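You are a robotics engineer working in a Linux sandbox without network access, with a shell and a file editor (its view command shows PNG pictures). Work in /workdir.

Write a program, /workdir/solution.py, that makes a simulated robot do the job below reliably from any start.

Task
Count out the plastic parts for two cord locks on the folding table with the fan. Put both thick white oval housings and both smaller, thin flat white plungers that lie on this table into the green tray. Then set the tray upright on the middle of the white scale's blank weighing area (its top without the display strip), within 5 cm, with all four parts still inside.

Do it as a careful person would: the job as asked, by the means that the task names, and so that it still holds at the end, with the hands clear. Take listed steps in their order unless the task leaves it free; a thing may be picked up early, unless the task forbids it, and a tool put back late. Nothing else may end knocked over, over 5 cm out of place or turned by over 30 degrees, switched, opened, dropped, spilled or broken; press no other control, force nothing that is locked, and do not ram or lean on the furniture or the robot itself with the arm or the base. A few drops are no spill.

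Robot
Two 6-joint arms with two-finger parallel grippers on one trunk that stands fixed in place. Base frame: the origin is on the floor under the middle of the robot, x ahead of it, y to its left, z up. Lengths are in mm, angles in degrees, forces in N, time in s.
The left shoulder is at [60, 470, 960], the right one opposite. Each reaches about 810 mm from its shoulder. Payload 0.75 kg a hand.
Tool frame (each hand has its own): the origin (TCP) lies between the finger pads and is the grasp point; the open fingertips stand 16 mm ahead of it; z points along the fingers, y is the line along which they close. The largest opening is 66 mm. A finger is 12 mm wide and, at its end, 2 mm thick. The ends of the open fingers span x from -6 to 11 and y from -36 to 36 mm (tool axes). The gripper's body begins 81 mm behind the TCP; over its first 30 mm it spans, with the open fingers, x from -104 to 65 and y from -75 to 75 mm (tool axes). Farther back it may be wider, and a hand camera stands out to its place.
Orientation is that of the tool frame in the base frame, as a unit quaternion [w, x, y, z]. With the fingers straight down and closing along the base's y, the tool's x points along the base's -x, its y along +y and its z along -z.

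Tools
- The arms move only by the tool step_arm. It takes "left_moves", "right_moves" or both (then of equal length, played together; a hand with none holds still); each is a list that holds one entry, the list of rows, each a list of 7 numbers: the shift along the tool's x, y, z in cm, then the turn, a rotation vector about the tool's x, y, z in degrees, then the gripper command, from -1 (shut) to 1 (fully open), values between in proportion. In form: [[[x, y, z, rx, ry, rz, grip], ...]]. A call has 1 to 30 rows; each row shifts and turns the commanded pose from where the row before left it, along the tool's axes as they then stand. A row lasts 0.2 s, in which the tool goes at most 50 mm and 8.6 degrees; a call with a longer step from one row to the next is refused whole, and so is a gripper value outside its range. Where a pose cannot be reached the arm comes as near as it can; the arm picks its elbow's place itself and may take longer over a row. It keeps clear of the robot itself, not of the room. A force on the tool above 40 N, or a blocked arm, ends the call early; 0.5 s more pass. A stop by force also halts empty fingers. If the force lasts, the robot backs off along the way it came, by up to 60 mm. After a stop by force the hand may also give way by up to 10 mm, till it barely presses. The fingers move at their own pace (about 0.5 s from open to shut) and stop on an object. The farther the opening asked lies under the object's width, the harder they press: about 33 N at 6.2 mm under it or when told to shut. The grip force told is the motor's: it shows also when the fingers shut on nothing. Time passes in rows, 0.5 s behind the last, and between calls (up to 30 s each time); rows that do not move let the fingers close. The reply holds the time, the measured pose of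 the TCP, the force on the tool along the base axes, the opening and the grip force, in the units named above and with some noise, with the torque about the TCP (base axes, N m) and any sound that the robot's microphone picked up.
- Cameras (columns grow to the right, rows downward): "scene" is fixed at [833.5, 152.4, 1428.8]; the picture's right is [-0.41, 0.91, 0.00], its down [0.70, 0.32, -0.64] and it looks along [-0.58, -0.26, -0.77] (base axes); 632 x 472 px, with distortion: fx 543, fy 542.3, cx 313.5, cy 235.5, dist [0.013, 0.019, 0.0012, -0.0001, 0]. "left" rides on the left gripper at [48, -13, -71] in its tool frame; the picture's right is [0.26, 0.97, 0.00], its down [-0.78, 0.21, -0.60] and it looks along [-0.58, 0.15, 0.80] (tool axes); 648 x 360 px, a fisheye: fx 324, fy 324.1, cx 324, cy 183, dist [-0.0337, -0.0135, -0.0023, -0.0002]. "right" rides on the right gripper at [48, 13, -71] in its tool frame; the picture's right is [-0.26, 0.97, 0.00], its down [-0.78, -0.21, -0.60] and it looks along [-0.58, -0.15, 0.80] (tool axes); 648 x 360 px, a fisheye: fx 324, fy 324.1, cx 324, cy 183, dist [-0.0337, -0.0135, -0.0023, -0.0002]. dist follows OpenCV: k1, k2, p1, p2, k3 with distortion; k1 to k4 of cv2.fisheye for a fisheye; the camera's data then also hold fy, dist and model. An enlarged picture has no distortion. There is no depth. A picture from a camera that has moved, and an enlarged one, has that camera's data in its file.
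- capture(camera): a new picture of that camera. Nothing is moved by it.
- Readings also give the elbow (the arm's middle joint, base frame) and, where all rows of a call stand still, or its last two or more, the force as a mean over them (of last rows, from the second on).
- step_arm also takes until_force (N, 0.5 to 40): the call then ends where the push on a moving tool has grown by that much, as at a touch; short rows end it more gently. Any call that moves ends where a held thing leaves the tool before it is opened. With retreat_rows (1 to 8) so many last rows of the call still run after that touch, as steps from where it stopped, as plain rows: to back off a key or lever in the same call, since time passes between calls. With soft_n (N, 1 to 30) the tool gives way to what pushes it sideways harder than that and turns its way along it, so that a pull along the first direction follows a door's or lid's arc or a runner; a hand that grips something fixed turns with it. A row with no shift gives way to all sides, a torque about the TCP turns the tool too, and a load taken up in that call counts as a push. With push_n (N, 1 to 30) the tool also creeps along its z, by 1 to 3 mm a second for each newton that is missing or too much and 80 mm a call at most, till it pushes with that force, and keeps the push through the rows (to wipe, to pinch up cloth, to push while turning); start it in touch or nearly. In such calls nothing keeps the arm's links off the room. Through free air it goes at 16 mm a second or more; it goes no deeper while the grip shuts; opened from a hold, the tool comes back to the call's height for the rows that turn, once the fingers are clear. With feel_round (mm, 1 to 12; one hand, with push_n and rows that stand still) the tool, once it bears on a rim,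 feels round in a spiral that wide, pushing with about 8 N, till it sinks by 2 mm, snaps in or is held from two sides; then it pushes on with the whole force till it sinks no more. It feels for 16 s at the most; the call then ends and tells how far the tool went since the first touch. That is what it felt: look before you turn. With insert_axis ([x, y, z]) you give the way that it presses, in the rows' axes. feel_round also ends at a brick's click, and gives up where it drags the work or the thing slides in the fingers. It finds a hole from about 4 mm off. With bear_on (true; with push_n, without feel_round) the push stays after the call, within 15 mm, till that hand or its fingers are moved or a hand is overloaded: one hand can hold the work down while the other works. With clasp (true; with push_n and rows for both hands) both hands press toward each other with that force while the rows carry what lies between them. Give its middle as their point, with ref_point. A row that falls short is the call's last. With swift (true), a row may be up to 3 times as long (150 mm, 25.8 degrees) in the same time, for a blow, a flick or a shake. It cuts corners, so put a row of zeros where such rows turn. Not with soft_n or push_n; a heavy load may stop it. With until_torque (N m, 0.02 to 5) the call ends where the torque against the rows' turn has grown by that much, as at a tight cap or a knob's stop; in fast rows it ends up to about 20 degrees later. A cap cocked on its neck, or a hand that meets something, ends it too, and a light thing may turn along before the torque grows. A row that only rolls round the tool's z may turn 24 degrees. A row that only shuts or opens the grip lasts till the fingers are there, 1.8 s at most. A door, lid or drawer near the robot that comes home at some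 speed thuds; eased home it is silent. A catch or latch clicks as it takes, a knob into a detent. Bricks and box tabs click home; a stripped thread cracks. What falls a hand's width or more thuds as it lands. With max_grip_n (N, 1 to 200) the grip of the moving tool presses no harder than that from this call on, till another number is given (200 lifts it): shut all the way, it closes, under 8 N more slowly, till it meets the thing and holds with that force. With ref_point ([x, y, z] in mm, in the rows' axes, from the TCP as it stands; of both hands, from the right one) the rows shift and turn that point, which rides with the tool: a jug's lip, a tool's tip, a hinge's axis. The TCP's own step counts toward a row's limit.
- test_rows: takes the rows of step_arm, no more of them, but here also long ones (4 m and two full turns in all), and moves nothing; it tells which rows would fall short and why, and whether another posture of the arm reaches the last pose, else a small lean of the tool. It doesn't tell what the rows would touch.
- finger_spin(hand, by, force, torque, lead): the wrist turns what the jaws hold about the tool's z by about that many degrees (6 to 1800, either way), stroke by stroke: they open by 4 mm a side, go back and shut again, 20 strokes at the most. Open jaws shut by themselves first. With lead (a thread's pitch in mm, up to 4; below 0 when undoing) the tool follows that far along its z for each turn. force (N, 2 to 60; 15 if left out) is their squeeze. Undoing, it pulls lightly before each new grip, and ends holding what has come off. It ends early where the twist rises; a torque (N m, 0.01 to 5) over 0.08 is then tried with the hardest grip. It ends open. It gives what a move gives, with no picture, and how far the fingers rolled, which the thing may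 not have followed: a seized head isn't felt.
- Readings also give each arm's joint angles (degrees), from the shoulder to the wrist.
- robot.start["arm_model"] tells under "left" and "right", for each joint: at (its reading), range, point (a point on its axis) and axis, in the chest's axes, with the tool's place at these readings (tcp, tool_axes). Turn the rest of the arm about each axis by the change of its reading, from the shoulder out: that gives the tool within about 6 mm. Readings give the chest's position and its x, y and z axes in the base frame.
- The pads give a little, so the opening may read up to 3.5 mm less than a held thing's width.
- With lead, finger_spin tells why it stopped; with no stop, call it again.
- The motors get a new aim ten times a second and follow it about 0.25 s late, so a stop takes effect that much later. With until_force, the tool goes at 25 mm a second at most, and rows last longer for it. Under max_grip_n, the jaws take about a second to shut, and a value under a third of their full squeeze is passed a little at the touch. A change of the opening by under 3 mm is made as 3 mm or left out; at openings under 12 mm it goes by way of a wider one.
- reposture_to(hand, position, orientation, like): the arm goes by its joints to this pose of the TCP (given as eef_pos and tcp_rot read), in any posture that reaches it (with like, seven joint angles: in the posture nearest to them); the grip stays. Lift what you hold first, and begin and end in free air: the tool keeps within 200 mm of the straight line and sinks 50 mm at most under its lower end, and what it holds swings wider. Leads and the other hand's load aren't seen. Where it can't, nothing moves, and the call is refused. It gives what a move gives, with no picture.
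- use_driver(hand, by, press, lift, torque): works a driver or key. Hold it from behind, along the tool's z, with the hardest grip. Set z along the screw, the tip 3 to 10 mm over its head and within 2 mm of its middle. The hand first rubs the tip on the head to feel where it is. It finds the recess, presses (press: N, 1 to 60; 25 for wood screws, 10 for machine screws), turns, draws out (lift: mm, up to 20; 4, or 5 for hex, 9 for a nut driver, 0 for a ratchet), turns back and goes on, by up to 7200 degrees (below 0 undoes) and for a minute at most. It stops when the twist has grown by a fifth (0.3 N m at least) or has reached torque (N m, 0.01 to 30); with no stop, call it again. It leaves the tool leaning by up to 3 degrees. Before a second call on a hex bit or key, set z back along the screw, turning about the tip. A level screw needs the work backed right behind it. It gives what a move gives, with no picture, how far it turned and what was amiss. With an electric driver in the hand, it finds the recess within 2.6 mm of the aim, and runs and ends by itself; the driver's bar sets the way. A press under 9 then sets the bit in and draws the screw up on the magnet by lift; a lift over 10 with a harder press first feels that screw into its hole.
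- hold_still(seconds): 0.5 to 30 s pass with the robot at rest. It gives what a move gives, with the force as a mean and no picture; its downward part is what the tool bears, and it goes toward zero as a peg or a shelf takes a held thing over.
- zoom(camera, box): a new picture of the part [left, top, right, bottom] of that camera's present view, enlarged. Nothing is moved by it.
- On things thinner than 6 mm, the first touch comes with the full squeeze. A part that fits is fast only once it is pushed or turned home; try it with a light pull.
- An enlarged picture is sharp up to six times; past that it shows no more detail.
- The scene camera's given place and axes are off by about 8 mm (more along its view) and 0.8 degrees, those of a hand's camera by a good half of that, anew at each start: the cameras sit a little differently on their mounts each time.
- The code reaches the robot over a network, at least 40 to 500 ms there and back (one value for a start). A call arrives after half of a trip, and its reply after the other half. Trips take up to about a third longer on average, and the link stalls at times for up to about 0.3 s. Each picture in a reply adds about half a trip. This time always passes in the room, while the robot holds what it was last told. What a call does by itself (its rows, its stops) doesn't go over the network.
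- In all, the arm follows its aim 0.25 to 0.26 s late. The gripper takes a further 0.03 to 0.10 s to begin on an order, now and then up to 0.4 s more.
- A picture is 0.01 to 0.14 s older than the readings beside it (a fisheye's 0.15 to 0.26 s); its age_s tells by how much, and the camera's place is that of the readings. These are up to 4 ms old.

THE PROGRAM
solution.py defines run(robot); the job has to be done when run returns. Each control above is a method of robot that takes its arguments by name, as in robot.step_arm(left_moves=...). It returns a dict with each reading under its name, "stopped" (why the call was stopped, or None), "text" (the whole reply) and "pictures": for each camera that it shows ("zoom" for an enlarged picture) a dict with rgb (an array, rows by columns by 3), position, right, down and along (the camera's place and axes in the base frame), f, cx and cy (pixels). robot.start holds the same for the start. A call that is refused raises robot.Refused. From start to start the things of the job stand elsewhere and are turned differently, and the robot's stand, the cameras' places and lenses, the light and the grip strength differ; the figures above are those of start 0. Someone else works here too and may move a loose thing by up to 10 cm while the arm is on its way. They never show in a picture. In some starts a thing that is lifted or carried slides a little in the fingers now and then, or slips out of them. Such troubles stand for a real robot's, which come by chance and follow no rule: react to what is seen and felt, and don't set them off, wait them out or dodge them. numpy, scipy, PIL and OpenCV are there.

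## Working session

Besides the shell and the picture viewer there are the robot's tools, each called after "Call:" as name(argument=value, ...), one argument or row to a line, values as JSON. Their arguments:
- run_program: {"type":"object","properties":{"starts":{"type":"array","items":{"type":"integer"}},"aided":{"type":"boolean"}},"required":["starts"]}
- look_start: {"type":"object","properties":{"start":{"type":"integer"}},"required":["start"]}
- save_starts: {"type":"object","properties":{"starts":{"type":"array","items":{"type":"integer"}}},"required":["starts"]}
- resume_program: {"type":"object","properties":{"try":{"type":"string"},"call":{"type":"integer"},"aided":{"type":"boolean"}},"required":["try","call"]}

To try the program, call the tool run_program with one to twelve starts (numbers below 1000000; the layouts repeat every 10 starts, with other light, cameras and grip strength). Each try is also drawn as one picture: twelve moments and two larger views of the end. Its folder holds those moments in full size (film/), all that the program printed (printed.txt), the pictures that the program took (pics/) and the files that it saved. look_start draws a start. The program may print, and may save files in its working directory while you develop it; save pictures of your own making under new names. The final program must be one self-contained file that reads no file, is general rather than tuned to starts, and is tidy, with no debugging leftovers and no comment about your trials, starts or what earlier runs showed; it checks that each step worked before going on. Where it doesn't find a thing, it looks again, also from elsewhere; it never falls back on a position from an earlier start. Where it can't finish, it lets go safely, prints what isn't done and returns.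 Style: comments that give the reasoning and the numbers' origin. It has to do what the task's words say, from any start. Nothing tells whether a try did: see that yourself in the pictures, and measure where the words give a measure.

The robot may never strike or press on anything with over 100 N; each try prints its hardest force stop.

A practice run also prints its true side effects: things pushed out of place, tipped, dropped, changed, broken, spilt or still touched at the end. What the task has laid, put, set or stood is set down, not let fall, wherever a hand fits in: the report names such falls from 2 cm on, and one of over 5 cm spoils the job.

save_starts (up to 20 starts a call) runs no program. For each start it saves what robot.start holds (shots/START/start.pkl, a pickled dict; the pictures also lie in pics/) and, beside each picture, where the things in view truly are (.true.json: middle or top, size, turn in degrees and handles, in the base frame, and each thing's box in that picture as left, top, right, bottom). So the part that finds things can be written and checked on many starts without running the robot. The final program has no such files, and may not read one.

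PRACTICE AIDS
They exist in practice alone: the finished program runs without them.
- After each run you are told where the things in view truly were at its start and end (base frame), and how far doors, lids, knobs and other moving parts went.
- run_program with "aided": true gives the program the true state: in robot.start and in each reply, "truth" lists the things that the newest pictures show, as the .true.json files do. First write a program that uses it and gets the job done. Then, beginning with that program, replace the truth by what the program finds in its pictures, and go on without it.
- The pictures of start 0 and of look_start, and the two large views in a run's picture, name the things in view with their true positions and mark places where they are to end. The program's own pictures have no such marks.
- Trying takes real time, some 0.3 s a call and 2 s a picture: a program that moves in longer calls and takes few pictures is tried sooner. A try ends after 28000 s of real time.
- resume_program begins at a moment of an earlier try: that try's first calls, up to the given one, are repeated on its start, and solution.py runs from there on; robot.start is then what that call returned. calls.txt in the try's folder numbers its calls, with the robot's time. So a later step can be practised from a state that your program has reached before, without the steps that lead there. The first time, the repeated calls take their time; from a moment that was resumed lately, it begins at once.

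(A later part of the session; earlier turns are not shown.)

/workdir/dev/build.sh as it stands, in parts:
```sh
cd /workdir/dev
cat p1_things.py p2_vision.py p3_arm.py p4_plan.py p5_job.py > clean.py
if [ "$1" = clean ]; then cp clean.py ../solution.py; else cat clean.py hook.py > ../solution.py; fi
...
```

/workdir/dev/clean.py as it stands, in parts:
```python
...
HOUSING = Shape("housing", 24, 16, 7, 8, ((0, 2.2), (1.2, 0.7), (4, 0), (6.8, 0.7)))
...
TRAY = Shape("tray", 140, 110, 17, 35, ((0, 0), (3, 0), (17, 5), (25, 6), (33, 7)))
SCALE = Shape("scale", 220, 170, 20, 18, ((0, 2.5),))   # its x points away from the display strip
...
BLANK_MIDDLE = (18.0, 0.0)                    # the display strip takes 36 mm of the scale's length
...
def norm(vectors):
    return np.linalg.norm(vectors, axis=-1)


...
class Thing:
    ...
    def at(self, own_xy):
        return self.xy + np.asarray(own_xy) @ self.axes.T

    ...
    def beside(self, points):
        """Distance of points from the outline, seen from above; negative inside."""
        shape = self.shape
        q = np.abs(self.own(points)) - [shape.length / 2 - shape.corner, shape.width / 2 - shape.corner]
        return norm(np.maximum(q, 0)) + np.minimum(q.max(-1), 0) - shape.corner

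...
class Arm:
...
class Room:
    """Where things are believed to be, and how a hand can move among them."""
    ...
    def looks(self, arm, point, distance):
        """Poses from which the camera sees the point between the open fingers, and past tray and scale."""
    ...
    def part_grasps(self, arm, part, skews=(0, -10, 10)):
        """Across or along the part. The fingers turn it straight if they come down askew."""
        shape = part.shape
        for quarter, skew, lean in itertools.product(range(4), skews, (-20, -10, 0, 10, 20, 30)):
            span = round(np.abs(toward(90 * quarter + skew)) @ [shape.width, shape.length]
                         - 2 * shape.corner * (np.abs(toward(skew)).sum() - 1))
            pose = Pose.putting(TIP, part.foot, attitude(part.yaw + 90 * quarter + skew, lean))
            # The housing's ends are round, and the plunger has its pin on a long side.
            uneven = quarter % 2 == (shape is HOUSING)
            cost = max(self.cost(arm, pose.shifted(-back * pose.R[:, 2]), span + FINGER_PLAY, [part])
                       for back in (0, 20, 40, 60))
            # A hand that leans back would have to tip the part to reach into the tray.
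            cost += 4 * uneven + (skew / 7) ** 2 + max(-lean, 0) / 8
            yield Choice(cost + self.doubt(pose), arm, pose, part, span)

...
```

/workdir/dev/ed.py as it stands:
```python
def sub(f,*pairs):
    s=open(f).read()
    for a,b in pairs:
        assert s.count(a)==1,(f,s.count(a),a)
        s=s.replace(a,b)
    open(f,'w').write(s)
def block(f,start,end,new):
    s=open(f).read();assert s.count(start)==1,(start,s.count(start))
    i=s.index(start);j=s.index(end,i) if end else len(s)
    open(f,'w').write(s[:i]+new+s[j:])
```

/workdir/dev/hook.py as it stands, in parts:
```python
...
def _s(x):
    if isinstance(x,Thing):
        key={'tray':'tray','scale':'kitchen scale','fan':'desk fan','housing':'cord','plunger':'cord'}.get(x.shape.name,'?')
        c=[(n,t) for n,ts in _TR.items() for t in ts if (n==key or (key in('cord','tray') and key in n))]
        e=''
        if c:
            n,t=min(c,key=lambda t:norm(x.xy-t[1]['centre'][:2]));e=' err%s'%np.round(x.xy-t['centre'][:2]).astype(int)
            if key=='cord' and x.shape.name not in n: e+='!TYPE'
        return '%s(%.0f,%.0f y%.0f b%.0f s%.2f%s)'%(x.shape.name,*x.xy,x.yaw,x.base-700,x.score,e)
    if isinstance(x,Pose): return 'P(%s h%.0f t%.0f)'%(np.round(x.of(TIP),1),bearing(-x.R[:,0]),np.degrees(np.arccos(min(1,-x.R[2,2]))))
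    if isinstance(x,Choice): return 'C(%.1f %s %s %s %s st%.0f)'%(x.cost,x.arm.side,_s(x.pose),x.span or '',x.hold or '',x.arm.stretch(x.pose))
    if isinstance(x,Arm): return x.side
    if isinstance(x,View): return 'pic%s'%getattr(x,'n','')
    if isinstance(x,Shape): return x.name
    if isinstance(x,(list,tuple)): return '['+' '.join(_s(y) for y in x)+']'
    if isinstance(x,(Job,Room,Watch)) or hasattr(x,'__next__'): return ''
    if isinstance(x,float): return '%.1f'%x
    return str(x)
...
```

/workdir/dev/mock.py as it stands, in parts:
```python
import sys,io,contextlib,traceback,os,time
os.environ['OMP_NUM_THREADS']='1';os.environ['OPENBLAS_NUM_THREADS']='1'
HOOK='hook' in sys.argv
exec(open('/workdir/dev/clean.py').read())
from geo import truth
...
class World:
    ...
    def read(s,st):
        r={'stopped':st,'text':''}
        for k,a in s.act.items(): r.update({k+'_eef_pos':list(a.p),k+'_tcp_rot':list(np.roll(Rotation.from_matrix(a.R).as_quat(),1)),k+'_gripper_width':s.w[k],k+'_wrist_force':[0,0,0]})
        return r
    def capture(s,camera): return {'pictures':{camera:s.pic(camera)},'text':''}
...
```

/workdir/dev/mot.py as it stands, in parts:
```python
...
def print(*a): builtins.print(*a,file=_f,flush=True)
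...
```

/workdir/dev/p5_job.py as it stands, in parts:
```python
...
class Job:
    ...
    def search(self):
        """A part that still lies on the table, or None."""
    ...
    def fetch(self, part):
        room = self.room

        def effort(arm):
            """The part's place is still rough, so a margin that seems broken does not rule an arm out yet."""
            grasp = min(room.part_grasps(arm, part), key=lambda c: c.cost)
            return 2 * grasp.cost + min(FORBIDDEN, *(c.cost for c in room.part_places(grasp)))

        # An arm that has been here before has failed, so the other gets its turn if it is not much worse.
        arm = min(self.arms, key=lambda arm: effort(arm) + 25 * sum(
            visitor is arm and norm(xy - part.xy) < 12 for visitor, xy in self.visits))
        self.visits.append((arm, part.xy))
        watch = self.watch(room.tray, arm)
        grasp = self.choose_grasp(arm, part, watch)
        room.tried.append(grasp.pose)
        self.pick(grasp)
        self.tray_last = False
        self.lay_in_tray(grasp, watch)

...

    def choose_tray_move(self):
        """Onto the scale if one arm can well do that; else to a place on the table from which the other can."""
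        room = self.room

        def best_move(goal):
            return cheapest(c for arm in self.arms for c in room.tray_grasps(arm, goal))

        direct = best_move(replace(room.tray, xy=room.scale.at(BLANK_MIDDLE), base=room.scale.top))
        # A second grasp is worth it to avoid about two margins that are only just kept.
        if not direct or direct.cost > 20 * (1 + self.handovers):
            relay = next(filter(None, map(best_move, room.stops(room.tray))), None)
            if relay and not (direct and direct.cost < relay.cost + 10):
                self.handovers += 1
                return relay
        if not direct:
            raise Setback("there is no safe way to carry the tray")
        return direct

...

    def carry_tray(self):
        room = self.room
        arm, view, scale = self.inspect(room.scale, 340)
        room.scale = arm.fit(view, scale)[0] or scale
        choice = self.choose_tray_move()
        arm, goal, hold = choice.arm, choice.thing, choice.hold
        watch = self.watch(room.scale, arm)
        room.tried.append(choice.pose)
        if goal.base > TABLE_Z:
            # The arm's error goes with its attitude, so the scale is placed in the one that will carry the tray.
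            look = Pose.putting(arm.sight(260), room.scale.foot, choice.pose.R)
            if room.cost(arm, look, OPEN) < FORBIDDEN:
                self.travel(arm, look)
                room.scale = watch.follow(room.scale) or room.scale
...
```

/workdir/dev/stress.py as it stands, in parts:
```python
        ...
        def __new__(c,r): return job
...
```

```bash
cd /workdir/runs; sed -n '78,84p;118,133p' 018_start207/log.txt | cut -c1-190; echo ===201; sed -n '119,136p' 018_start201/log.txt | cut -c1-190; echo ===200; sed -n '272,286p' 018_start200/log.txt | cut -c1-250; echo ===209; sed -n '271,285p' 018_start209/log.txt | cut -c1-250; echo; cat 01[48]*/log.txt | grep HELD | sed 's/.*foot \([0-9.]*\) true tray \[[^,]*,[^,]*, \([0-9.]*\).*/\1 \2/' | awk '{print $1-$2-18}' | sort -n | uniq -c | tr '\n' ';'
cd /workdir; cat > solution.py <<'E'
def run(robot):
    print(robot.start.get('text'))
    for cam in ('right','scene'):
        r=robot.capture(camera=cam)
        T=r.get('truth') or []
        if isinstance(T,dict): T=T.get('things') or [t for v in T.values() for t in (v['things'] if isinstance(v,dict) else v)]
        print([(t['name'][-7:],t['centre'],t.get('tilt'),t.get('foot_top_z')) for t in T if 'centre' in t and ('plunger' in t['name'] or 'green' in t['name'])])
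E
```

```text
   move right P([362.2 -80.  745. ] h22 t10) err [ 0.1 -0.6 -3.8] F [14.2 15.9 -8.3] 
   ease right [741.2, 737.5, 731.2, 721.1, 716.3] err [2.  1.1 1.3] F [-13.5 -14.    6.7]
   touch right [716.3, 713.9, 709.1, 708.4, 707.0, 705.1, 703.4, 701.6, 700.0, 699.8, 699.7] xyerr [-0.1  0.7] z 699.7 F [5.6 8.1 6.6]
   TRUTH moved green parts tray [374.0, -75.0, 717.0] -> [375.0, -80.0, 717.0] 95.0 tilt 0 foot 700.0
   grip right 25 -> 24.6 P([361.2 -79.  699.9] h22 t10)
>> next_step  call 70 t=112
   move right P([361.2 -79.  758. ] h22 t10) err [-1.  -1.5 -4.7] F [11.4 13.4 -8.8] 
>> lay_in_tray  C(1.1 right P([ 332.7 -216.7  700. ] h34 t0) 18  st380)  call 103 t=156
   cheapest -> C(5.3 right P([ 378.9 -112.4  703. ] h78 t0)   st486)
   move right P([ 326.4 -210.5  745. ] h34 t1) err [-0.8 -0.2 -1.6] F [ 8.   8.5 -8.4] 
!! STOP/SOUND call 107 stopped in row 3 (right hand): the held thing left the tool; the commanded pose is now the measured one []
!! SETBACK stopped in row 3 (right hand): the held thing left the tool; the commanded pose is now the measured one
   steer right [743.4, 744.3, 741.7] P([ 378.9 -112.4  745. ] h78 t0) err [-13.2 -24.2  -1.6]
>> next_step  call 108 t=166
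   move right P([ 365.6 -136.6  758. ] h67 t0) err [-0.7  0.4 -0.7] F [ 0.9  2.8 -8.4] 
>> look_into_tray  call 110 t=169
>> inspect  tray(378,-85 y-89 b0 s0.82 err[ 3 -5]) 260 call 110 t=169
   cheapest -> C(-0.9 right P([ 334.3 -107.6  850.9] h50 t10)   st508)
   move right P([ 334.3 -107.6  850.9] h50 t10) err [ 1.3  0.6 -2.4] F [-3.3 -5.7 -5.9] via P([ 349.4 -122.4  804.5] h59 t5)
>> find_again  pic37 tray(378,-85 y-89 b0 s0.82 err[ 3 -5]) call 112 t=172
   find_outline pic37 -> tray(381,-91 y-89 b0 s0.60 err[  6 -11])
   fit_outline pic37 -> ('tray(379,-86 y-88 b0 s0.81 err[ 4 -6])', array([2.1, 2.2]), 0.5)
   find_parts pic38 -> [plunger(385,-126 y-6 b3 s0.95 err[ 2 -5]) housing(363,-85 y26 b3 s0.93 err[ 5 -3])]
===201
!! STOP/SOUND call 74 stopped in row 3 (right hand): the held thing left the tool; the commanded pose is now the measured one []
!! SETBACK stopped in row 3 (right hand): the held thing left the tool; the commanded pose is now the measured one
   steer right [743.8, 743.4, 743.2, 743.4, 745.2, 743.6, 744.4, 744.7, 743.1] P([330.1  53.8 745. ] h63 t17) err [  0.8 -30.1  -0.6]
>> next_step  call 75 t=151
!! STOP/SOUND call 76 stopped in row 1 (right hand): the held thing left the tool; the commanded pose is now the measured one []
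!! SETBACK stopped in row 1 (right hand): the held thing left the tool; the commanded pose is now the measured one
>> next_step  call 77 t=155
   move right P([331.1  23.4 758. ] h54 t15) err [-0.2  0.7 -1.9] F [ 7.  12.8 -8.5] 
>> look_into_tray  call 79 t=158
>> inspect  tray(329,40 y-4 b0 s0.80 err[ -6 -11]) 260 call 79 t=158
   cheapest -> C(-0.8 left P([294.9  59.4 861.2] h-58 t10)   st528)
   move right P([ 265.  -289.7  933.1] h85 t20) err [-0.1 -0.6  4. ] F [9.1 7.6 0.1] via P([ 298.  -133.7  844.8] h69 t17)
   move left P([294.9  59.4 861.2] h-58 t10) err [  0.3   1.4 -11.4] F [-11.3  19.2  -0.6] via P([280.  174.9 898.7] h-71 t6)
   find_mount_error pic26 -> [[-1.9  0.8  2.6] 0.8]
>> find_again  pic26 tray(329,40 y-4 b0 s0.80 err[ -6 -11]) call 82 t=168
   find_outline pic26 -> tray(338,32 y-6 b0 s0.43 err[  3 -19])
   fit_outline pic26 -> ('tray(329,40 y-4 b0 s0.77 err[ -6 -11])', array([1.4, 1.6]), -2.6)
   find_parts pic27 -> [plunger(353,22 y285 b3 s0.94 err[ -6 -13])]
===200
!! STOP/SOUND call 262 stopped in row 3 (left hand): the held thing left the tool; the commanded pose is now the measured one []
!! SETBACK stopped in row 3 (left hand): the held thing left the tool; the commanded pose is now the measured one
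   steer left [745.5, 750.4] P([431.9 -42.2 745. ] h-54 t24) err [-49.6  24.4   0.8]
>> next_step  call 263 t=313
   move left P([382.3 -17.8 758. ] h-37 t21) err [-0.  -1.1 -2.7] F [ 10.6 -19.  -10.2] 
   move left P([382.3 -18.9 758. ] h-37 t21) err [0.1 0.2 0.4] F [ 11.  -19.4  -9.5] 
>> look_into_tray  call 266 t=318
>> inspect  tray(406,-26 y-5 b0 s0.55 err[-6  3]) 260 call 266 t=318
   cheapest -> C(0.0 right P([350.7 -67.8 839.6] h52 t0)   st511)
   move left P([265.1 289.7 933.1] h-75 t20) err [ 2.6 -0.3  9. ] F [11.7 -9.1 -1.2] via P([323.1 135.6 845.6] h-56 t20)
   move right P([350.7 -67.8 839.6] h52 t0) err [ -2.2  -4.4 -11. ] F [-10.8 -16.1   0. ] via P([ 307.  -178.1  889.6] h61 t10)
>> find_again  pic80 tray(406,-26 y-5 b0 s0.55 err[-6  3]) call 269 t=326
   find_outline pic80 -> tray(411,-26 y-3 b0 s0.41 err[-1  3])
   fit_outline pic80 -> ('tray(410,-29 y-6 b0 s0.59 err[-2  0])', array([0.2, 1.4]), -1.4)
   find_parts pic81 -> [plunger(437,-18 y321 b3 s0.94 err[-2  0]) housing(408,-40 y96 b3 s0.93 err[-2  1]) housing(389,-13 y92 b3 s0.91 err[-1  1]) plunger(359,-56 y283 b3 s0.90 err[-2  1])]
===209
!! STOP/SOUND call 254 stopped in row 2 (right hand): the held thing left the tool; the commanded pose is now the measured one []
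!! SETBACK stopped in row 2 (right hand): the held thing left the tool; the commanded pose is now the measured one
   steer right [745.4, 744.4, 747.2, 746.7] P([447.7   4.1 745. ] h51 t24) err [-56.4 -39.2   1. ]
>> next_step  call 255 t=356
   move right P([391.2 -35.1 758. ] h66 t24) err [-1.  -0.1 -3.1] F [ 3.   4.1 -7.9] 
   move right P([390.3 -35.2 758. ] h66 t24) err [1.2 0.9 1.7] F [ 7.8  8.8 -9.3] 
>> look_into_tray  call 258 t=360
>> inspect  tray(419,-22 y63 b0 s0.54 err[12  2]) 260 call 258 t=360
   cheapest -> C(0.0 right P([358.6 -56.5 848.3] h51 t0)   st526)
   move right P([358.6 -56.5 848.3] h51 t0) err [ 1.2 -0.5  1.7] F [-13.1 -18.2  -1.5] via P([375.  -45.5 804.7] h59 t12)
>> find_again  pic75 tray(419,-22 y63 b0 s0.54 err[12  2]) call 260 t=362
   find_outline pic75 -> tray(402,-23 y63 b0 s0.45 err[-5  1])
   fit_outline pic75 -> ('tray(402,-24 y66 b0 s0.75 err[-5  0])', array([-2.5, -0.1]), -2.7)
   find_parts pic76 -> [housing(393,1 y154 b3 s0.91 err[-3  1]) housing(376,-65 y52 b3 s0.86 err[-7  4]) plunger(402,-36 y124 b3 s0.79 err[-5  1]) plunger(414,-30 y212 b3 s0.71 err[-6  1])]
>> search  call 261 t=362

      1 -4;      3 1;      3 2;      2 3;      5 4;      6 5;     13 6;     11 7;     15 8;      9 9;      4 10;      1 11;      1 12;      1 14;
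```

Call:
resume_program(
  try="018_start207",
  call=106,
  aided=true,
)

```text
start 207: the program ran to its end; ended at 163 s after 2 calls; force stops 0; side effects: plunger is still touched; picture: runs/019_start207/film.png
truly, at the start (base frame, mm): cord lock housing middle [279.0, -48.0, 704.0], turned 19.0 degrees; pass tray top [376.0, -74.0, 704.0], turned 95.0 degrees; cord lock plunger middle [326.0, -209.0, 702.0], turned 127.0 degrees; cord lock housing middle [432.0, -238.0, 704.0], turned -79.0 degrees; cord lock plunger middle [329.0, 30.0, 702.0], turned -83.0 degrees; green parts tray middle [376.0, -74.0, 717.0], turned 95.0 degrees; kitchen scale pan top [438.0, 190.0, 718.0], turned -90.0 degrees; beaker of tea middle [350.0, -450.0, 753.0], turned -90.0 degrees; spray bottle trigger middle [356.0, -564.0, 925.0], turned to -0.0 degrees (shut 0.0, open 20.0); desk fan vanes middle [646.0, -206.0, 965.0], turned to -0.0 degrees (shut 0.0, open 180.0); kitchen scale tare button middle [334.0, 135.0, 719.0], slid to -0.0 (shut 0.0, open 2.0); kitchen scale middle [420.0, 190.0, 709.0], turned -90.0 degrees; desk fan middle [639.0, -165.0, 899.0], turned 10.0 degrees; spray bottle middle [360.0, -600.0, 835.0], turned -84.0 degrees; desk fan speed dial middle [651.0, -234.0, 747.0], turned to 0.0 degrees (shut 0.0, open 120.0); folding table middle [500.0, -201.0, 350.0], turned -84.0 degrees
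truly, at the end (base frame, mm): cord lock housing middle [279.0, -48.0, 704.0], turned 19.0 degrees; pass tray top [375.0, -80.0, 704.0], turned 95.0 degrees; cord lock plunger middle [351.0, -160.0, 744.0], turned 149.0 degrees; cord lock housing middle [358.0, -82.0, 708.0], turned -151.0 degrees; cord lock plunger middle [330.0, 30.0, 702.0], turned -83.0 degrees; green parts tray middle [375.0, -80.0, 717.0], turned 95.0 degrees; kitchen scale pan top [438.0, 190.0, 718.0], turned -90.0 degrees; folding table middle [500.0, -201.0, 350.0], turned -84.0 degrees; kitchen scale tare button middle [334.0, 135.0, 719.0], slid to -0.0 (shut 0.0, open 2.0); desk fan middle [639.0, -165.0, 899.0], turned 10.0 degrees; beaker of tea middle [350.0, -450.0, 753.0], turned -90.0 degrees; kitchen scale middle [420.0, 190.0, 709.0], turned -90.0 degrees; desk fan speed dial middle [651.0, -234.0, 747.0], turned to 0.0 degrees (shut 0.0, open 120.0); desk fan vanes middle [646.0, -206.0, 965.0], turned to -0.0 degrees (shut 0.0, open 180.0); dish cloth middle [621.0, -491.0, 701.0], its own corners [[455.0, -343.0, 701.0], [474.0, -646.0, 702.0], [777.0, -633.0, 701.0], [759.0, -331.0, 703.0]], 100% lying open
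truly, parts that move: spray bottle trigger turns from 0 (shut) to 20 (open) degrees: -0 at the start, -0 to -0 on the way, -0 at the end; desk fan vanes turns from 0 (shut) to 180 (open) degrees: -0 at the start, -0 to -0 on the way, -0 at the end; kitchen scale tare button slides from 0 (shut) to 2 (open) mm: -0 at the start, -0 to -0 on the way, -0 at the end; desk fan speed dial turns from 0 (shut) to 120 (open) degrees: 0 at the start, 0 to 0 on the way, 0 at the end
time_s: 161.6
left_eef_pos: [266.9, 288.6, 946.9]
left_tcp_rot: [0.13, 0.632, 0.756, -0.112]
left_wrist_force: [-0.4, -0.3, 0.4]
left_wrist_torque: [-0.02, 0.01, 0.02]
left_gripper_width: 66.0
left_grip_force: 0.0
left_joint angles: [30.3, -19.5, 0.0, 134.7, 18.8, 53.4, -59.2]
left_elbow: [22.0, 492.1, 1262.9]
right_eef_pos: [354.2, -156.9, 757.3]
right_tcp_rot: [0.002, -0.472, 0.882, 0.001]
right_wrist_force: [-9.1, -11.2, 2.8]
right_wrist_torque: [0.29, -0.25, -0.05]
right_gripper_width: 17.2
right_grip_force: 9.2
right_joint angles: [46.8, 34.7, 0.0, 101.2, 0.0, 43.8, -9.6]
right_elbow: [211.1, -310.0, 1173.0]
right joints allow a turn about the tool's z of: [180.0, -160.0]
chest position: [0.0, 0.1, 960.0]
chest axes: [[1.0, 0.0, 0.0], [0.0, 1.0, 0.0], [0.0, 0.0, 1.0]]
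[('plunger', [350.0, -160.0, 744.0], 1, [743.0, 746.0]), ('plunger', [330.0, 30.0, 702.0], 0, [700.0, 703.0]), ('ts tray', [375.0, -80.0, 717.0], 0, [700.0, 735.0])]
[('plunger', [351.0, -160.0, 744.0], 1, [743.0, 746.0]), ('plunger', [330.0, 30.0, 702.0], 0, [700.0, 703.0]), ('ts tray', [375.0, -80.0, 717.0], 0, [700.0, 735.0])]
```

```bash
cd /workdir/runs; python3 - <<'E'
import glob,re,os,collections
tot=collections.Counter();lost=collections.Counter()
for d in sorted(glob.glob('0*')):
    if not os.path.exists(d+'/log.txt'): continue
    L=open(d+'/log.txt').read().split('\n');src=open(d+'/solution.py').read()
    g=re.search(r'GENTLE_GRIP = ([\d., ]+)',src);g=g.group(1).strip() if g else '?'
    cur=None;w=None
    for i,l in enumerate(L):
        m=re.search(r'find_parts pic\d+ -> \[(\w+)',l)
        if m: last=m.group(1)
        m=re.search(r'grip \w+ 0 -> ([\d.]+) .* t(\d+)',l)
        if m: w=(float(m.group(1)),int(m.group(2)))
        if l.startswith('>> lay_in') : cur=last;tot[g,cur]+=1;start=i
        if l.startswith('>> next_step'): cur=None
        if 'STOP' in l and 'left the tool' in l:
            print(d,g,cur,w,'after:',L[i-1][:70].strip())
            if cur: lost[g,cur]+=1
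print(tot,lost)
E
grep -h "max_grip_n\|GRIP" 00[1-7]*/solution.py | sort | uniq -c | cut -c1-170
```

```text
009_start3 ? plunger (16.8, 1) after: move right P([ 384.7 -212.1  750. ] h41 t1) err [ 1.7 -2.6 -3.4] F
009_start5 ? plunger (13.7, 31) after: TRUTH moved green parts tray [462.0, -41.0, 717.0] -> [465.0, -40.0
011_start13 200.0, 10.0 plunger (13.0, 20) after: move right P([417.3 -24.  715. ] h82 t10) err [2.4 1.4 8.7] F [4.3
011_start15 200.0, 10.0 plunger (11.2, 20) after: move right P([461.5 -55.8 715. ] h45 t17) err [0.4 1.1 6.4] F [ -9.
011_start16 200.0, 10.0 plunger (12.9, 20) after: move right P([379.2 -50.6 748. ] h19 t20) err [ 0.1 -0.1  0.5] F [
012_start101 200.0, 10.0 plunger (17.2, 1) after: move right P([421.1 -22.4 748. ] h51 t10) err [ 0.3  1.2 -0.1] F [-
012_start105 200.0, 10.0 plunger (17.3, 0) after: move right P([ 357.8 -175.7  748. ] h9 t0) err [-1.8 -1.2 -2.4] F [
012_start109 200.0, 10.0 housing (13.8, 30) after: cheapest -> C(10.5 right P([435.4  26.4 703. ] h53 t24)   st543)
012_start109 200.0, 10.0 plunger (17.2, 11) after: move right P([ 381. -104.  748.] h11 t11) err [-1.5 -2.9 -3.5] F [1
012_start109 200.0, 10.0 None (17.2, 11) after: >> next_step  call 235 t=402
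013_start105 200.0, 10.0 housing (14.8, 30) after: move right P([295.2  91.2 748. ] h91 t30) err [-1.7 -0.6 -1. ] F [
013_start105 200.0, 10.0 plunger (17.3, 20) after: move right P([383.7 -36.4 748. ] h171 t20) err [-0.5 -1.5 -0.1] F [
013_start113 200.0, 10.0 housing (17.4, 0) after: move left P([325.1  12.9 748. ] h-92 t0) err [-0.2  0.3 -0.7] F [ 1
014_start119 200.0, 10.0 housing (14.0, 30) after: move right P([ 497.5 -168.9  745. ] h-34 t30) err [-0.6 -0.1 -1.4]
018_start200 200.0, 10.0 plunger (18.5, 20) after: move left P([331.9   5.6 745. ] h-19 t20) err [-0.2 -0.1  0.5] F [
018_start201 200.0, 10.0 plunger (17.4, 1) after: move right P([ 350.3 -255.3  745. ] h-24 t1) err [-2.2 -1.7 -1.2] F
018_start201 200.0, 10.0 None (17.4, 1) after: >> next_step  call 75 t=151
018_start203 200.0, 10.0 None (17.3, 10) after: find_parts pic63 -> [housing(302,23 y4 b0 s0.82 err[-8 -6]) plunger
018_start207 200.0, 10.0 plunger (17.2, 1) after: move right P([ 326.4 -210.5  745. ] h34 t1) err [-0.8 -0.2 -1.6] F
018_start208 200.0, 10.0 plunger (17.3, 20) after: ease right [743.5, 737.1, 729.2, 720.2, 715.7] err [-1.2  1.3  0.7]
018_start209 200.0, 10.0 plunger (13.0, 31) after: move right P([ 390.1 -113.4  745. ] h99 t30) err [-0.4  0.1  0.4] F
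Counter({('200.0, 10.0', 'plunger'): 106, ('200.0, 10.0', 'housing'): 106, ('?', 'plunger'): 13, ('?', 'housing'): 12}) Counter({('200.0, 10.0', 'plunger'): 12, ('200.0, 10.0', 'housing'): 4, ('?', 'plunger'): 2})
```

```bash
cd /workdir/dev; tail -12 ../runs/018_start201/log.txt | cut -c1-200; cat > t_bench.py <<'E'
import os,sys;os.environ['OMP_NUM_THREADS']='1'
src=open('/workdir/dev/clean.py').read()
if len(sys.argv)>1: src=src.replace("skews, (-20, -10, 0, 10, 20, 30))","skews, (%s, -20, -10, 0, 10, 20, 30))"%sys.argv[1])
exec(src)
def mk(y):
    a=Arm.__new__(Arm);a.shoulder=np.array([60.,y,960]);a.mount=np.array([48,-13*np.sign(y),-71.]);a.mount_error=0*X;return a
arms=[mk(470),mk(-470)];sk=(0,-10,10,-22,22,-36,36)
for x in (220,235,250,262):
    row=[]
    for y in (-350,-200,-80,0,110):
        r=Room();r.scale=Thing(SCALE,np.array([470.,190]));r.tray=Thing(TRAY,np.array([450.,-30]))
        cs=[]
        for yaw in (0,45):
            p=Thing(HOUSING,np.array([x,y],float),yaw);r.nearby=[p]
            cs.append(min(c.cost for A in arms if A.shoulder[1]*y>=0 for c in r.part_grasps(A,p,sk)))
        row.append('%3d/%3d'%(max(cs),min(c.cost for A in arms for c in r.looks(A,p.foot,210))))
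    print(x,row,flush=True)
r=Room();r.scale=Thing(SCALE,np.array([471.,171]),-15);r.tray=Thing(TRAY,np.array([326.,43]));p=Thing(HOUSING,np.array([255.,111]),-40);r.nearby=[p]
print('201',[round(min(c.cost for c in r.part_grasps(A,p,sk))) for A in arms])
E
python3 t_bench.py > /tmp/a.txt & python3 t_bench.py "-40, -30" > /tmp/b.txt; wait; cat /tmp/a.txt /tmp/b.txt
```

```text
>> watch  tray(321,34 y-5 b0 s0.82 err[-5 -9]) right call 392 t=738
   move left P([265.  289.7 933.1] h-85 t20) err [3.2 0.3 1.3] F [10.  -8.5 -0.9] via P([296.9 177.1 897.5] h-102 t6)
   find_outline pic201 -> tray(335,48 y-8 b0 s0.66 err[9 5])
   find_outline pic202 -> tray(324,40 y-2 b0 s0.61 err[-2 -3])
>> choose_grasp  right housing(256,112 y139 b0 s0.88 err[1 1])  call 395 t=748
   cheapest -> C(27.7 right P([255.3  52.5 793.8] h101 t10)   st533)
   move right P([255.3  52.5 793.8] h101 t10) err [-1.7 -1.4 -7.5] F [ -6.9 -19.2   2.4] via P([ 261.3 -118.3  865.4] h93 t15)
   follow -> None
   find_outline pic203 -> tray(327,49 y-6 b0 s0.38 err[1 6])
   fit_outline pic203 -> ('tray(321,42 y-6 b0 s0.52 err[-5 -1])', array([-1.8,  1. ]), -1.0)
   find_parts pic203 -> [plunger(253,118 y309 b0 s0.74 err[-2  7]!TYPE)]
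!! SETBACK there is no safe way to grasp the part
220 ['130/ 10', '125/  3', '120/  2', '119/  1', '125/  2']
235 [' 15/  6', ' 15/  2', ' 16/  1', ' 17/  1', ' 17/  1']
250 ['  7/  0', '  8/  0', '  8/  0', '  9/  0', '  9/  0']
262 ['  4/  0', '  4/  0', '  4/  0', '  7/  0', '  6/  0']
201 [51, 136]
220 [' 15/ 10', ' 15/  3', ' 20/  2', ' 20/  1', ' 29/  2']
235 [' 11/  6', ' 11/  2', ' 16/  1', ' 13/  1', ' 15/  1']
250 ['  7/  0', '  7/  0', '  8/  0', '  9/  0', '  9/  0']
262 ['  4/  0', '  4/  0', '  4/  0', '  7/  0', '  6/  0']
201 [51, 132]
```

```bash
cd /workdir/dev; python3 - <<'E'
from ed import *
sub('p5_job.py',
('''        # An arm that has been here before has failed, so the other gets its turn if it is not much worse.
        arm = min(self.arms, key=lambda arm: effort(arm) + 25 * sum(
            visitor is arm and norm(xy - part.xy) < 12 for visitor, xy in self.visits))
''','''        # An arm that has been here before has failed, so the other gets its turn if it is not much worse.
        # After three failures within a hand's width of the tray, the tray is set aside to make room.
        failed = [arm for arm, xy in self.visits if norm(xy - part.xy) < 12]
        if len(failed) >= 3 and room.tray.beside(part.xy) < 60:
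            self.visits, room.nearby = [], [part]
            self.carry_tray(aside=True)
            return
        arm = min(self.arms, key=lambda arm: effort(arm) + 25 * failed.count(arm))
'''),
('''    def choose_tray_move(self):
''','''    def choose_tray_move(self, aside):
'''),
('''        direct = best_move(replace(room.tray, xy=room.scale.at(BLANK_MIDDLE), base=room.scale.top))
''','''        direct = None if aside else best_move(replace(room.tray, xy=room.scale.at(BLANK_MIDDLE), base=room.scale.top))
'''),
('''    def carry_tray(self):
''','''    def carry_tray(self, aside=False):
'''),
('''        choice = self.choose_tray_move()
''','''        choice = self.choose_tray_move(aside)
'''))
E
sh build.sh; awk 'length>120' clean.py; timeout 300 python3 mock.py 0 10 0 hook; cat clean.py hook.py stress.py > ../solution.py; sed -i 's/isinstance(x,(Job,Room,Watch))/(isinstance(x,(Room,Watch)) or type(x).__name__=="Job")/' ../solution.py; python3 -c "import sys;sys.path.insert(0,'/workdir');sys.dont_write_bytecode=True;import solution"; for s in 200 202 203 205 206 208 209; do echo "== $s"; awk '/prelude done/{f=1} /carry_tray/{f=0} f' ../runs/018_start$s/log.txt | grep -E "TRUTH moved|follow -> t|BLOCKED" | sed 's/green parts//' | cut -c1-110 | head -8; done; grep -cE "follow -> scale" ../runs/018_start*/log.txt | tr '\n' ' '; awk '/prelude done/{f=1} f' ../runs/018_start204/log.txt | grep -E ">> (fetch|carry|lay)" | cut -c1-80
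```

```text
10 of 10 {'fan': 33, 'beaker': 37, 'bottle': 99, 'bench': 19, 'hand': 80}
== 200
   TRUTH moved  tray [413.0, -27.0, 717.0] -> [408.0, -28.0, 717.0] -4.0 tilt 0 foot 700.0
   TRUTH moved  tray [408.0, -28.0, 717.0] -> [404.0, -21.0, 717.0] -4.0 tilt 0 foot 700.0
   TRUTH moved  tray [404.0, -20.0, 717.0] -> [408.0, -22.0, 717.0] -4.0 tilt 0 foot 700.0
   TRUTH moved  tray [408.0, -22.0, 717.0] -> [405.0, -26.0, 717.0] -4.0 tilt 0 foot 700.0
   TRUTH moved  tray [406.0, -24.0, 717.0] -> [412.0, -23.0, 717.0] -5.0 tilt 0 foot 700.0
   TRUTH moved  tray [412.0, -23.0, 717.0] -> [409.0, -27.0, 717.0] -4.0 tilt 0 foot 700.0
== 202
   TRUTH moved  tray [450.0, -118.0, 717.0] -> [452.0, -121.0, 717.0] -85.0 tilt 0 foot 700.0
   TRUTH moved  tray [452.0, -121.0, 717.0] -> [447.0, -126.0, 717.0] -85.0 tilt 0 foot 700.0
   TRUTH moved  tray [449.0, -125.0, 717.0] -> [446.0, -127.0, 717.0] -86.0 tilt 0 foot 700.0
   TRUTH moved  tray [446.0, -127.0, 717.0] -> [450.0, -129.0, 717.0] -86.0 tilt 0 foot 700.0
   TRUTH moved  tray [450.0, -129.0, 717.0] -> [454.0, -131.0, 717.0] -86.0 tilt 0 foot 700.0
== 203
   TRUTH moved  tray [400.0, -5.0, 717.0] -> [397.0, -2.0, 717.0] 179.0 tilt 0 foot 700.0
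   TRUTH moved  tray [397.0, -2.0, 717.0] -> [394.0, -6.0, 717.0] 179.0 tilt 0 foot 700.0
   TRUTH moved  tray [394.0, -6.0, 717.0] -> [390.0, -6.0, 717.0] 179.0 tilt 0 foot 700.0
   TRUTH moved  tray [390.0, -6.0, 717.0] -> [386.0, -11.0, 717.0] 179.0 tilt 0 foot 700.0
   TRUTH moved  tray [386.0, -11.0, 717.0] -> [393.0, -16.0, 717.0] 178.0 tilt 0 foot 700.0
   TRUTH moved  tray [395.0, -18.0, 718.0] -> [394.0, -18.0, 724.0] 179.0 tilt 5 foot 699.0
   TRUTH moved  tray [394.0, -18.0, 724.0] -> [402.0, -18.0, 717.0] -180.0 tilt 0 foot 700.0
   TRUTH moved  tray [402.0, -19.0, 717.0] -> [399.0, -17.0, 717.0] -180.0 tilt 0 foot 700.0
== 205
   TRUTH moved  tray [452.0, -35.0, 717.0] -> [453.0, -39.0, 717.0] 85.0 tilt 0 foot 700.0
   TRUTH moved  tray [453.0, -39.0, 717.0] -> [450.0, -41.0, 717.0] 85.0 tilt 0 foot 700.0
   TRUTH moved  tray [450.0, -41.0, 717.0] -> [455.0, -41.0, 717.0] 85.0 tilt 0 foot 700.0
   TRUTH moved  tray [455.0, -41.0, 717.0] -> [453.0, -45.0, 717.0] 84.0 tilt 0 foot 700.0
   TRUTH moved  tray [457.0, -45.0, 717.0] -> [453.0, -50.0, 717.0] 84.0 tilt 0 foot 700.0
   TRUTH moved  tray [453.0, -50.0, 717.0] -> [458.0, -51.0, 717.0] 84.0 tilt 0 foot 700.0
   TRUTH moved  tray [462.0, -47.0, 717.0] -> [465.0, -50.0, 717.0] 83.0 tilt 0 foot 700.0
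   TRUTH moved  tray [465.0, -50.0, 717.0] -> [462.0, -54.0, 717.0] 83.0 tilt 0 foot 700.0
== 206
   TRUTH moved  tray [458.0, -17.0, 717.0] -> [456.0, -20.0, 717.0] -105.0 tilt 0 foot 700.0
   TRUTH moved  tray [456.0, -20.0, 717.0] -> [460.0, -20.0, 717.0] -105.0 tilt 0 foot 700.0
   TRUTH moved  tray [460.0, -20.0, 717.0] -> [458.0, -23.0, 717.0] -106.0 tilt 0 foot 700.0
   TRUTH moved  tray [458.0, -23.0, 717.0] -> [460.0, -26.0, 717.0] -106.0 tilt 0 foot 700.0
   TRUTH moved  tray [460.0, -26.0, 717.0] -> [455.0, -30.0, 717.0] -106.0 tilt 0 foot 700.0
   TRUTH moved  tray [455.0, -30.0, 717.0] -> [454.0, -27.0, 717.0] -105.0 tilt 0 foot 700.0
   TRUTH moved  tray [454.0, -27.0, 717.0] -> [461.0, -23.0, 717.0] -105.0 tilt 0 foot 700.0
   follow -> tray(460,-6 y79 b0 s0.56 err[-3 16])
== 208
   TRUTH moved  tray [435.0, -8.0, 717.0] -> [439.0, -8.0, 717.0] -91.0 tilt 0 foot 700.0
== 209
   TRUTH moved  tray [413.0, -34.0, 717.0] -> [410.0, -37.0, 717.0] 69.0 tilt 0 foot 700.0
   TRUTH moved  tray [408.0, -35.0, 717.0] -> [405.0, -38.0, 717.0] 69.0 tilt 0 foot 700.0
   TRUTH moved  tray [406.0, -40.0, 717.0] -> [407.0, -36.0, 717.0] 69.0 tilt 0 foot 700.0
   TRUTH moved  tray [407.0, -36.0, 717.0] -> [403.0, -31.0, 717.0] 69.0 tilt 0 foot 700.0
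   TRUTH moved  tray [405.0, -33.0, 717.0] -> [409.0, -31.0, 717.0] 68.0 tilt 0 foot 700.0
   TRUTH moved  tray [409.0, -31.0, 717.0] -> [406.0, -26.0, 717.0] 69.0 tilt 0 foot 700.0
../runs/018_start200/log.txt:0 ../runs/018_start201/log.txt:0 ../runs/018_start202/log.txt:0 ../runs/018_start203/log.txt:0 ../runs/018_start204/log.txt:0 ../runs/018_start205/log.txt:0 ../runs/018_start206/log.txt:0 ../runs/018_start207/log.txt:0 ../runs/018_start208/log.txt:0 ../runs/018_start209/log.txt:0 >> fetch  housing(266,123 y154 b0 s0.82 err[ 0 -2]) call 248 t=354
>> lay_in_tray  C(5.8 left P([259.5 114.2 700. ] h-22 t10) 16  st445)  call 270 
>> carry_tray  call 300 t=430
```

Call:
run_program(
  starts=[201,211],
  aided=true,
)

```text
start 201: the program ran to its end; ended at 731 s after 422 calls; force stops 0; side effects: none; picture: runs/020_start201/film.png
truly, at the start (base frame, mm): cord lock housing middle [269.0, 103.0, 704.0], turned -44.0 degrees; pass tray top [401.0, -37.0, 704.0], turned -2.0 degrees; cord lock plunger middle [354.0, -262.0, 702.0], turned 69.0 degrees; cord lock housing middle [366.0, -358.0, 704.0], turned 97.0 degrees; cord lock plunger middle [329.0, -210.0, 702.0], turned 76.0 degrees; green parts tray middle [401.0, -37.0, 717.0], turned -2.0 degrees; kitchen scale pan top [488.0, 140.0, 718.0], turned -90.0 degrees; spray bottle trigger middle [406.0, -614.0, 925.0], turned to -0.0 degrees (shut 0.0, open 20.0); beaker of tea middle [400.0, -500.0, 753.0], turned -90.0 degrees; kitchen scale tare button middle [384.0, 85.0, 719.0], slid to -0.0 (shut 0.0, open 2.0); desk fan vanes middle [696.0, -256.0, 965.0], turned to -0.0 degrees (shut 0.0, open 180.0); kitchen scale middle [470.0, 140.0, 709.0], turned -90.0 degrees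; desk fan middle [689.0, -215.0, 899.0], turned 10.0 degrees; spray bottle middle [410.0, -650.0, 835.0], turned -84.0 degrees; desk fan speed dial middle [701.0, -284.0, 747.0], turned to 0.0 degrees (shut 0.0, open 120.0); folding table middle [549.0, -251.0, 350.0], turned -84.0 degrees
truly, at the end (base frame, mm): cord lock housing middle [468.0, 168.0, 726.0], turned -84.0 degrees; pass tray top [492.0, 152.0, 722.0], turned -4.0 degrees; cord lock plunger middle [495.0, 169.0, 724.0], turned 153.0 degrees; cord lock housing middle [520.0, 139.0, 726.0], turned 90.0 degrees; cord lock plunger middle [467.0, 139.0, 724.0], turned -172.0 degrees; green parts tray middle [492.0, 152.0, 735.0], turned -4.0 degrees; kitchen scale pan top [490.0, 164.0, 718.0], turned -105.0 degrees; kitchen scale tare button middle [375.0, 138.0, 719.0], slid to -0.0 (shut 0.0, open 2.0); beaker of tea middle [400.0, -500.0, 753.0], turned -90.0 degrees; kitchen scale middle [472.0, 169.0, 709.0], turned -105.0 degrees; spray bottle trigger middle [406.0, -614.0, 925.0], turned to -0.0 degrees (shut 0.0, open 20.0); spray bottle middle [410.0, -650.0, 835.0], turned -84.0 degrees; desk fan vanes middle [696.0, -256.0, 965.0], turned to 0.0 degrees (shut 0.0, open 180.0); folding table middle [549.0, -251.0, 350.0], turned -84.0 degrees; desk fan middle [689.0, -215.0, 899.0], turned 10.0 degrees
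truly, parts that move: spray bottle trigger turns from 0 (shut) to 20 (open) degrees: -0 at the start, -0 to -0 on the way, -0 at the end; kitchen scale tare button slides from 0 (shut) to 2 (open) mm: -0 at the start, -0 to -0 on the way, -0 at the end; desk fan vanes turns from 0 (shut) to 180 (open) degrees: -0 at the start, -0 to -0 on the way, 0 at the end; desk fan speed dial turns from 0 (shut) to 120 (open) degrees: 0 at the start, 0 to 0 on the way, 0 at the end
prelude done; tight
Setback: there is no safe way to grasp the part
Setback: there is no safe way to grasp the part
Setback: there is no safe way to grasp the part
Done: the tray stands on the scale with the four parts in it.
calls 422 pics 131 sim 731 real 1035 cpu 133

start 211: the program ran to its end; ended at 1933 s after 1396 calls; force stops 0; side effects: scale was pushed out of place; picture: runs/020_start211/film.png
truly, at the start (base frame, mm): cord lock housing middle [269.0, 103.0, 704.0], turned -44.0 degrees; pass tray top [401.0, -37.0, 704.0], turned -2.0 degrees; cord lock plunger middle [354.0, -261.0, 702.0], turned 69.0 degrees; cord lock housing middle [366.0, -358.0, 704.0], turned 97.0 degrees; cord lock plunger middle [329.0, -210.0, 702.0], turned 76.0 degrees; green parts tray middle [401.0, -37.0, 717.0], turned -2.0 degrees; kitchen scale pan top [488.0, 140.0, 718.0], turned -90.0 degrees; kitchen scale tare button middle [384.0, 85.0, 719.0], slid to -0.0 (shut 0.0, open 2.0); kitchen scale middle [470.0, 140.0, 709.0], turned -90.0 degrees; desk fan vanes middle [696.0, -256.0, 965.0], turned to -0.0 degrees (shut 0.0, open 180.0); desk fan middle [689.0, -215.0, 899.0], turned 10.0 degrees; beaker of tea middle [400.0, -500.0, 753.0], turned -90.0 degrees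; desk fan speed dial middle [701.0, -284.0, 747.0], turned to 0.0 degrees (shut 0.0, open 120.0); folding table middle [550.0, -251.0, 350.0], turned -84.0 degrees; spray bottle trigger middle [406.0, -614.0, 925.0], turned to -0.0 degrees (shut 0.0, open 20.0); spray bottle middle [410.0, -650.0, 835.0], turned -84.0 degrees
truly, at the end (base frame, mm): cord lock housing middle [-69.0, 168.0, 50.0], turned 157.0 degrees; pass tray top [318.0, 91.0, 704.0], turned -28.0 degrees; cord lock plunger middle [328.0, 103.0, 706.0], turned 157.0 degrees; cord lock housing middle [342.0, 52.0, 708.0], turned -112.0 degrees; cord lock plunger middle [314.0, 76.0, 706.0], turned -173.0 degrees; green parts tray middle [318.0, 91.0, 717.0], turned -28.0 degrees; kitchen scale pan top [501.0, 189.0, 718.0], turned -122.0 degrees; kitchen scale tare button middle [383.0, 196.0, 719.0], slid to -0.0 (shut 0.0, open 2.0); kitchen scale middle [485.0, 198.0, 709.0], turned -122.0 degrees; beaker of tea middle [400.0, -500.0, 753.0], turned -90.0 degrees; spray bottle middle [410.0, -650.0, 835.0], turned -84.0 degrees; desk fan vanes middle [696.0, -256.0, 965.0], turned to 0.0 degrees (shut 0.0, open 180.0); folding table middle [550.0, -251.0, 350.0], turned -84.0 degrees; desk fan middle [689.0, -215.0, 899.0], turned 10.0 degrees
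truly, parts that move: kitchen scale tare button slides from 0 (shut) to 2 (open) mm: -0 at the start, -0 to -0 on the way, -0 at the end; desk fan vanes turns from 0 (shut) to 180 (open) degrees: -0 at the start, -0 to -0 on the way, 0 at the end; desk fan speed dial turns from 0 (shut) to 120 (open) degrees: 0 at the start, 0 to 0 on the way, 0 at the end; spray bottle trigger turns from 0 (shut) to 20 (open) degrees: -0 at the start, -0 to -0 on the way, -0 at the end
prelude done; tight
Setback: a part is nowhere to be seen
Setback: a part is nowhere to be seen
Setback: a part is nowhere to be seen
Setback: a part is nowhere to be seen
Setback: a part is nowhere to be seen
Setback: a part is nowhere to be seen
Setback: a part is nowhere to be seen
Setback: a part is nowhere to be seen
Setback: a part is nowhere to be seen
Setback: a part is nowhere to be seen
Setback: a part is nowhere to be seen
Setback: a part is nowhere to be seen
Setback: a part is nowhere to be seen
Setback: a part is nowhere to be seen
Setback: a part is nowhere to be seen
Setback: a part is nowhere to be seen
Setback: a part is nowhere to be seen
Not done: 1 housing(s) not seen in the tray.
Not done: the tray is not on the middle of the scale's weighing area.
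calls 1396 pics 846 sim 1932 real 2869 cpu 366
```

```bash
cd /workdir/dev && cat build.sh && sh build.sh clean && grep -i -n "hook\|stress" /workdir/solution.py; wc /workdir/solution.py; ls /workdir/runs | tail -30; grep -n -B25 "STRESS prelude done" /workdir/runs/020_start211/log.txt | cut -c1-220 | tail -50
```

```text
cd /workdir/dev
cat p1_things.py p2_vision.py p3_arm.py p4_plan.py p5_job.py > clean.py
if [ "$1" = clean ]; then cp clean.py ../solution.py; else cat clean.py hook.py > ../solution.py; fi
python3 -c "import sys;sys.path.insert(0,'/workdir');sys.dont_write_bytecode=True;import solution"
 1408  9128 71661 /workdir/solution.py
014_start120
014_start122
014_start123
014_start124
014_start125
015_start200
015_start201
015_start202
015_start203
015_start204
015_start205
015_start206
015_start207
015_start208
015_start209
016_start205
017_start205
018_start200
018_start201
018_start202
018_start203
018_start204
018_start205
018_start206
018_start207
018_start208
018_start209
019_start207
020_start201
020_start211
47-   cheapest -> C(2.2 right P([394.8 -80.8 712.5] h-5 t12)  (270, 0, 1, 0) st483)
48->> grasp_tray  right [270 0 1 0] call 16 t=34
49-   move right P([353.4 -92.1 834.4] h-5 t12) err [-1.6 -1.3 -1. ] F [11.  13.2 -3.9] via P([348.7 -85.2 836. ] h24 t6)
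50-   find_outline pic11 -> tray(409,-35 y-5 b0 s0.46 err[8 2])
51-   fit_outline pic11 -> ('tray(402,-36 y-5 b0 s0.56 err[1 1])', array([-2.6,  0.1]), -3.6)
52-   move right P([397.  -88.  749.7] h-5 t12) err [0.6 2.1 1.2] F [-9.2 -9.7  4.5] via P([374.4 -90.7 791.6] h-5 t12)
53-   find_outline pic12 -> tray(409,-36 y-5 b0 s0.36 err[8 1])
54-   fit_outline pic12 -> ('tray(402,-33 y-5 b0 s0.34 err[1 4])', array([-2.2,  0.3]), -3.9)
55-   move right P([397.  -84.2 744.8] h-5 t12) err [ 1.8 -0.5 -0.2] F [-7.5 -8.9  5.3] 
56-   ease right [744.5, 738.0, 729.1, 721.7, 713.8] err [ 0.4 -1.   1.2] F [ -9.8 -11.1   6.2]
57-   TRUTH moved green parts tray [401.0, -37.0, 717.0] -> [402.0, -32.0, 718.0] -1.0 tilt 0 foot 700.0
58-   grip right 0 -> 1.9 P([399.7 -76.9 713.7] h-5 t13)
59-   TRUTH moved green parts tray [402.0, -32.0, 718.0] -> [386.0, -13.0, 718.0] -2.0 tilt 1 foot 700.0
60-   TRUTH moved green parts tray [386.0, -13.0, 718.0] -> [372.0, 9.0, 719.0] -2.0 tilt 1 foot 700.0
61-   TRUTH moved kitchen scale tare button [384.0, 85.0, 719.0] -> [383.0, 90.0, 719.0] None tilt None foot 0
62-   TRUTH moved green parts tray [372.0, 9.0, 719.0] -> [354.0, 30.0, 718.0] -3.0 tilt 1 foot 700.0
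63-   TRUTH moved kitchen scale tare button [383.0, 90.0, 719.0] -> [378.0, 115.0, 719.0] None tilt None foot 0
64-   TRUTH moved kitchen scale [470.0, 142.0, 709.0] -> [471.0, 157.0, 709.0] -98.0 tilt 0 foot 700.0
65-   TRUTH moved green parts tray [354.0, 30.0, 718.0] -> [334.0, 53.0, 718.0] -2.0 tilt 1 foot 700.0
66-   TRUTH moved kitchen scale tare button [378.0, 115.0, 719.0] -> [375.0, 141.0, 719.0] None tilt None foot 0
67-   TRUTH moved kitchen scale [471.0, 157.0, 709.0] -> [472.0, 171.0, 709.0] -105.0 tilt 0 foot 700.0
68-   steer right [713.7, 714.0, 714.3, 713.6, 713.8] P([331.2   8.4 713.7] h-5 t13) err [-1.6  0.8  0.1]
69-   grip right 14 -> 13.9 P([327.   10.1 712.2] h-4 t12)
70-   grip right 28 -> 27.9 P([326.8  10.4 712. ] h-4 t12)
71-   move right P([325.6   0.2 758.9] h-4 t12) err [-2.3 -0.6 -3.5] F [ 9.7 15.3 -9. ] 
72:STRESS prelude done False
```

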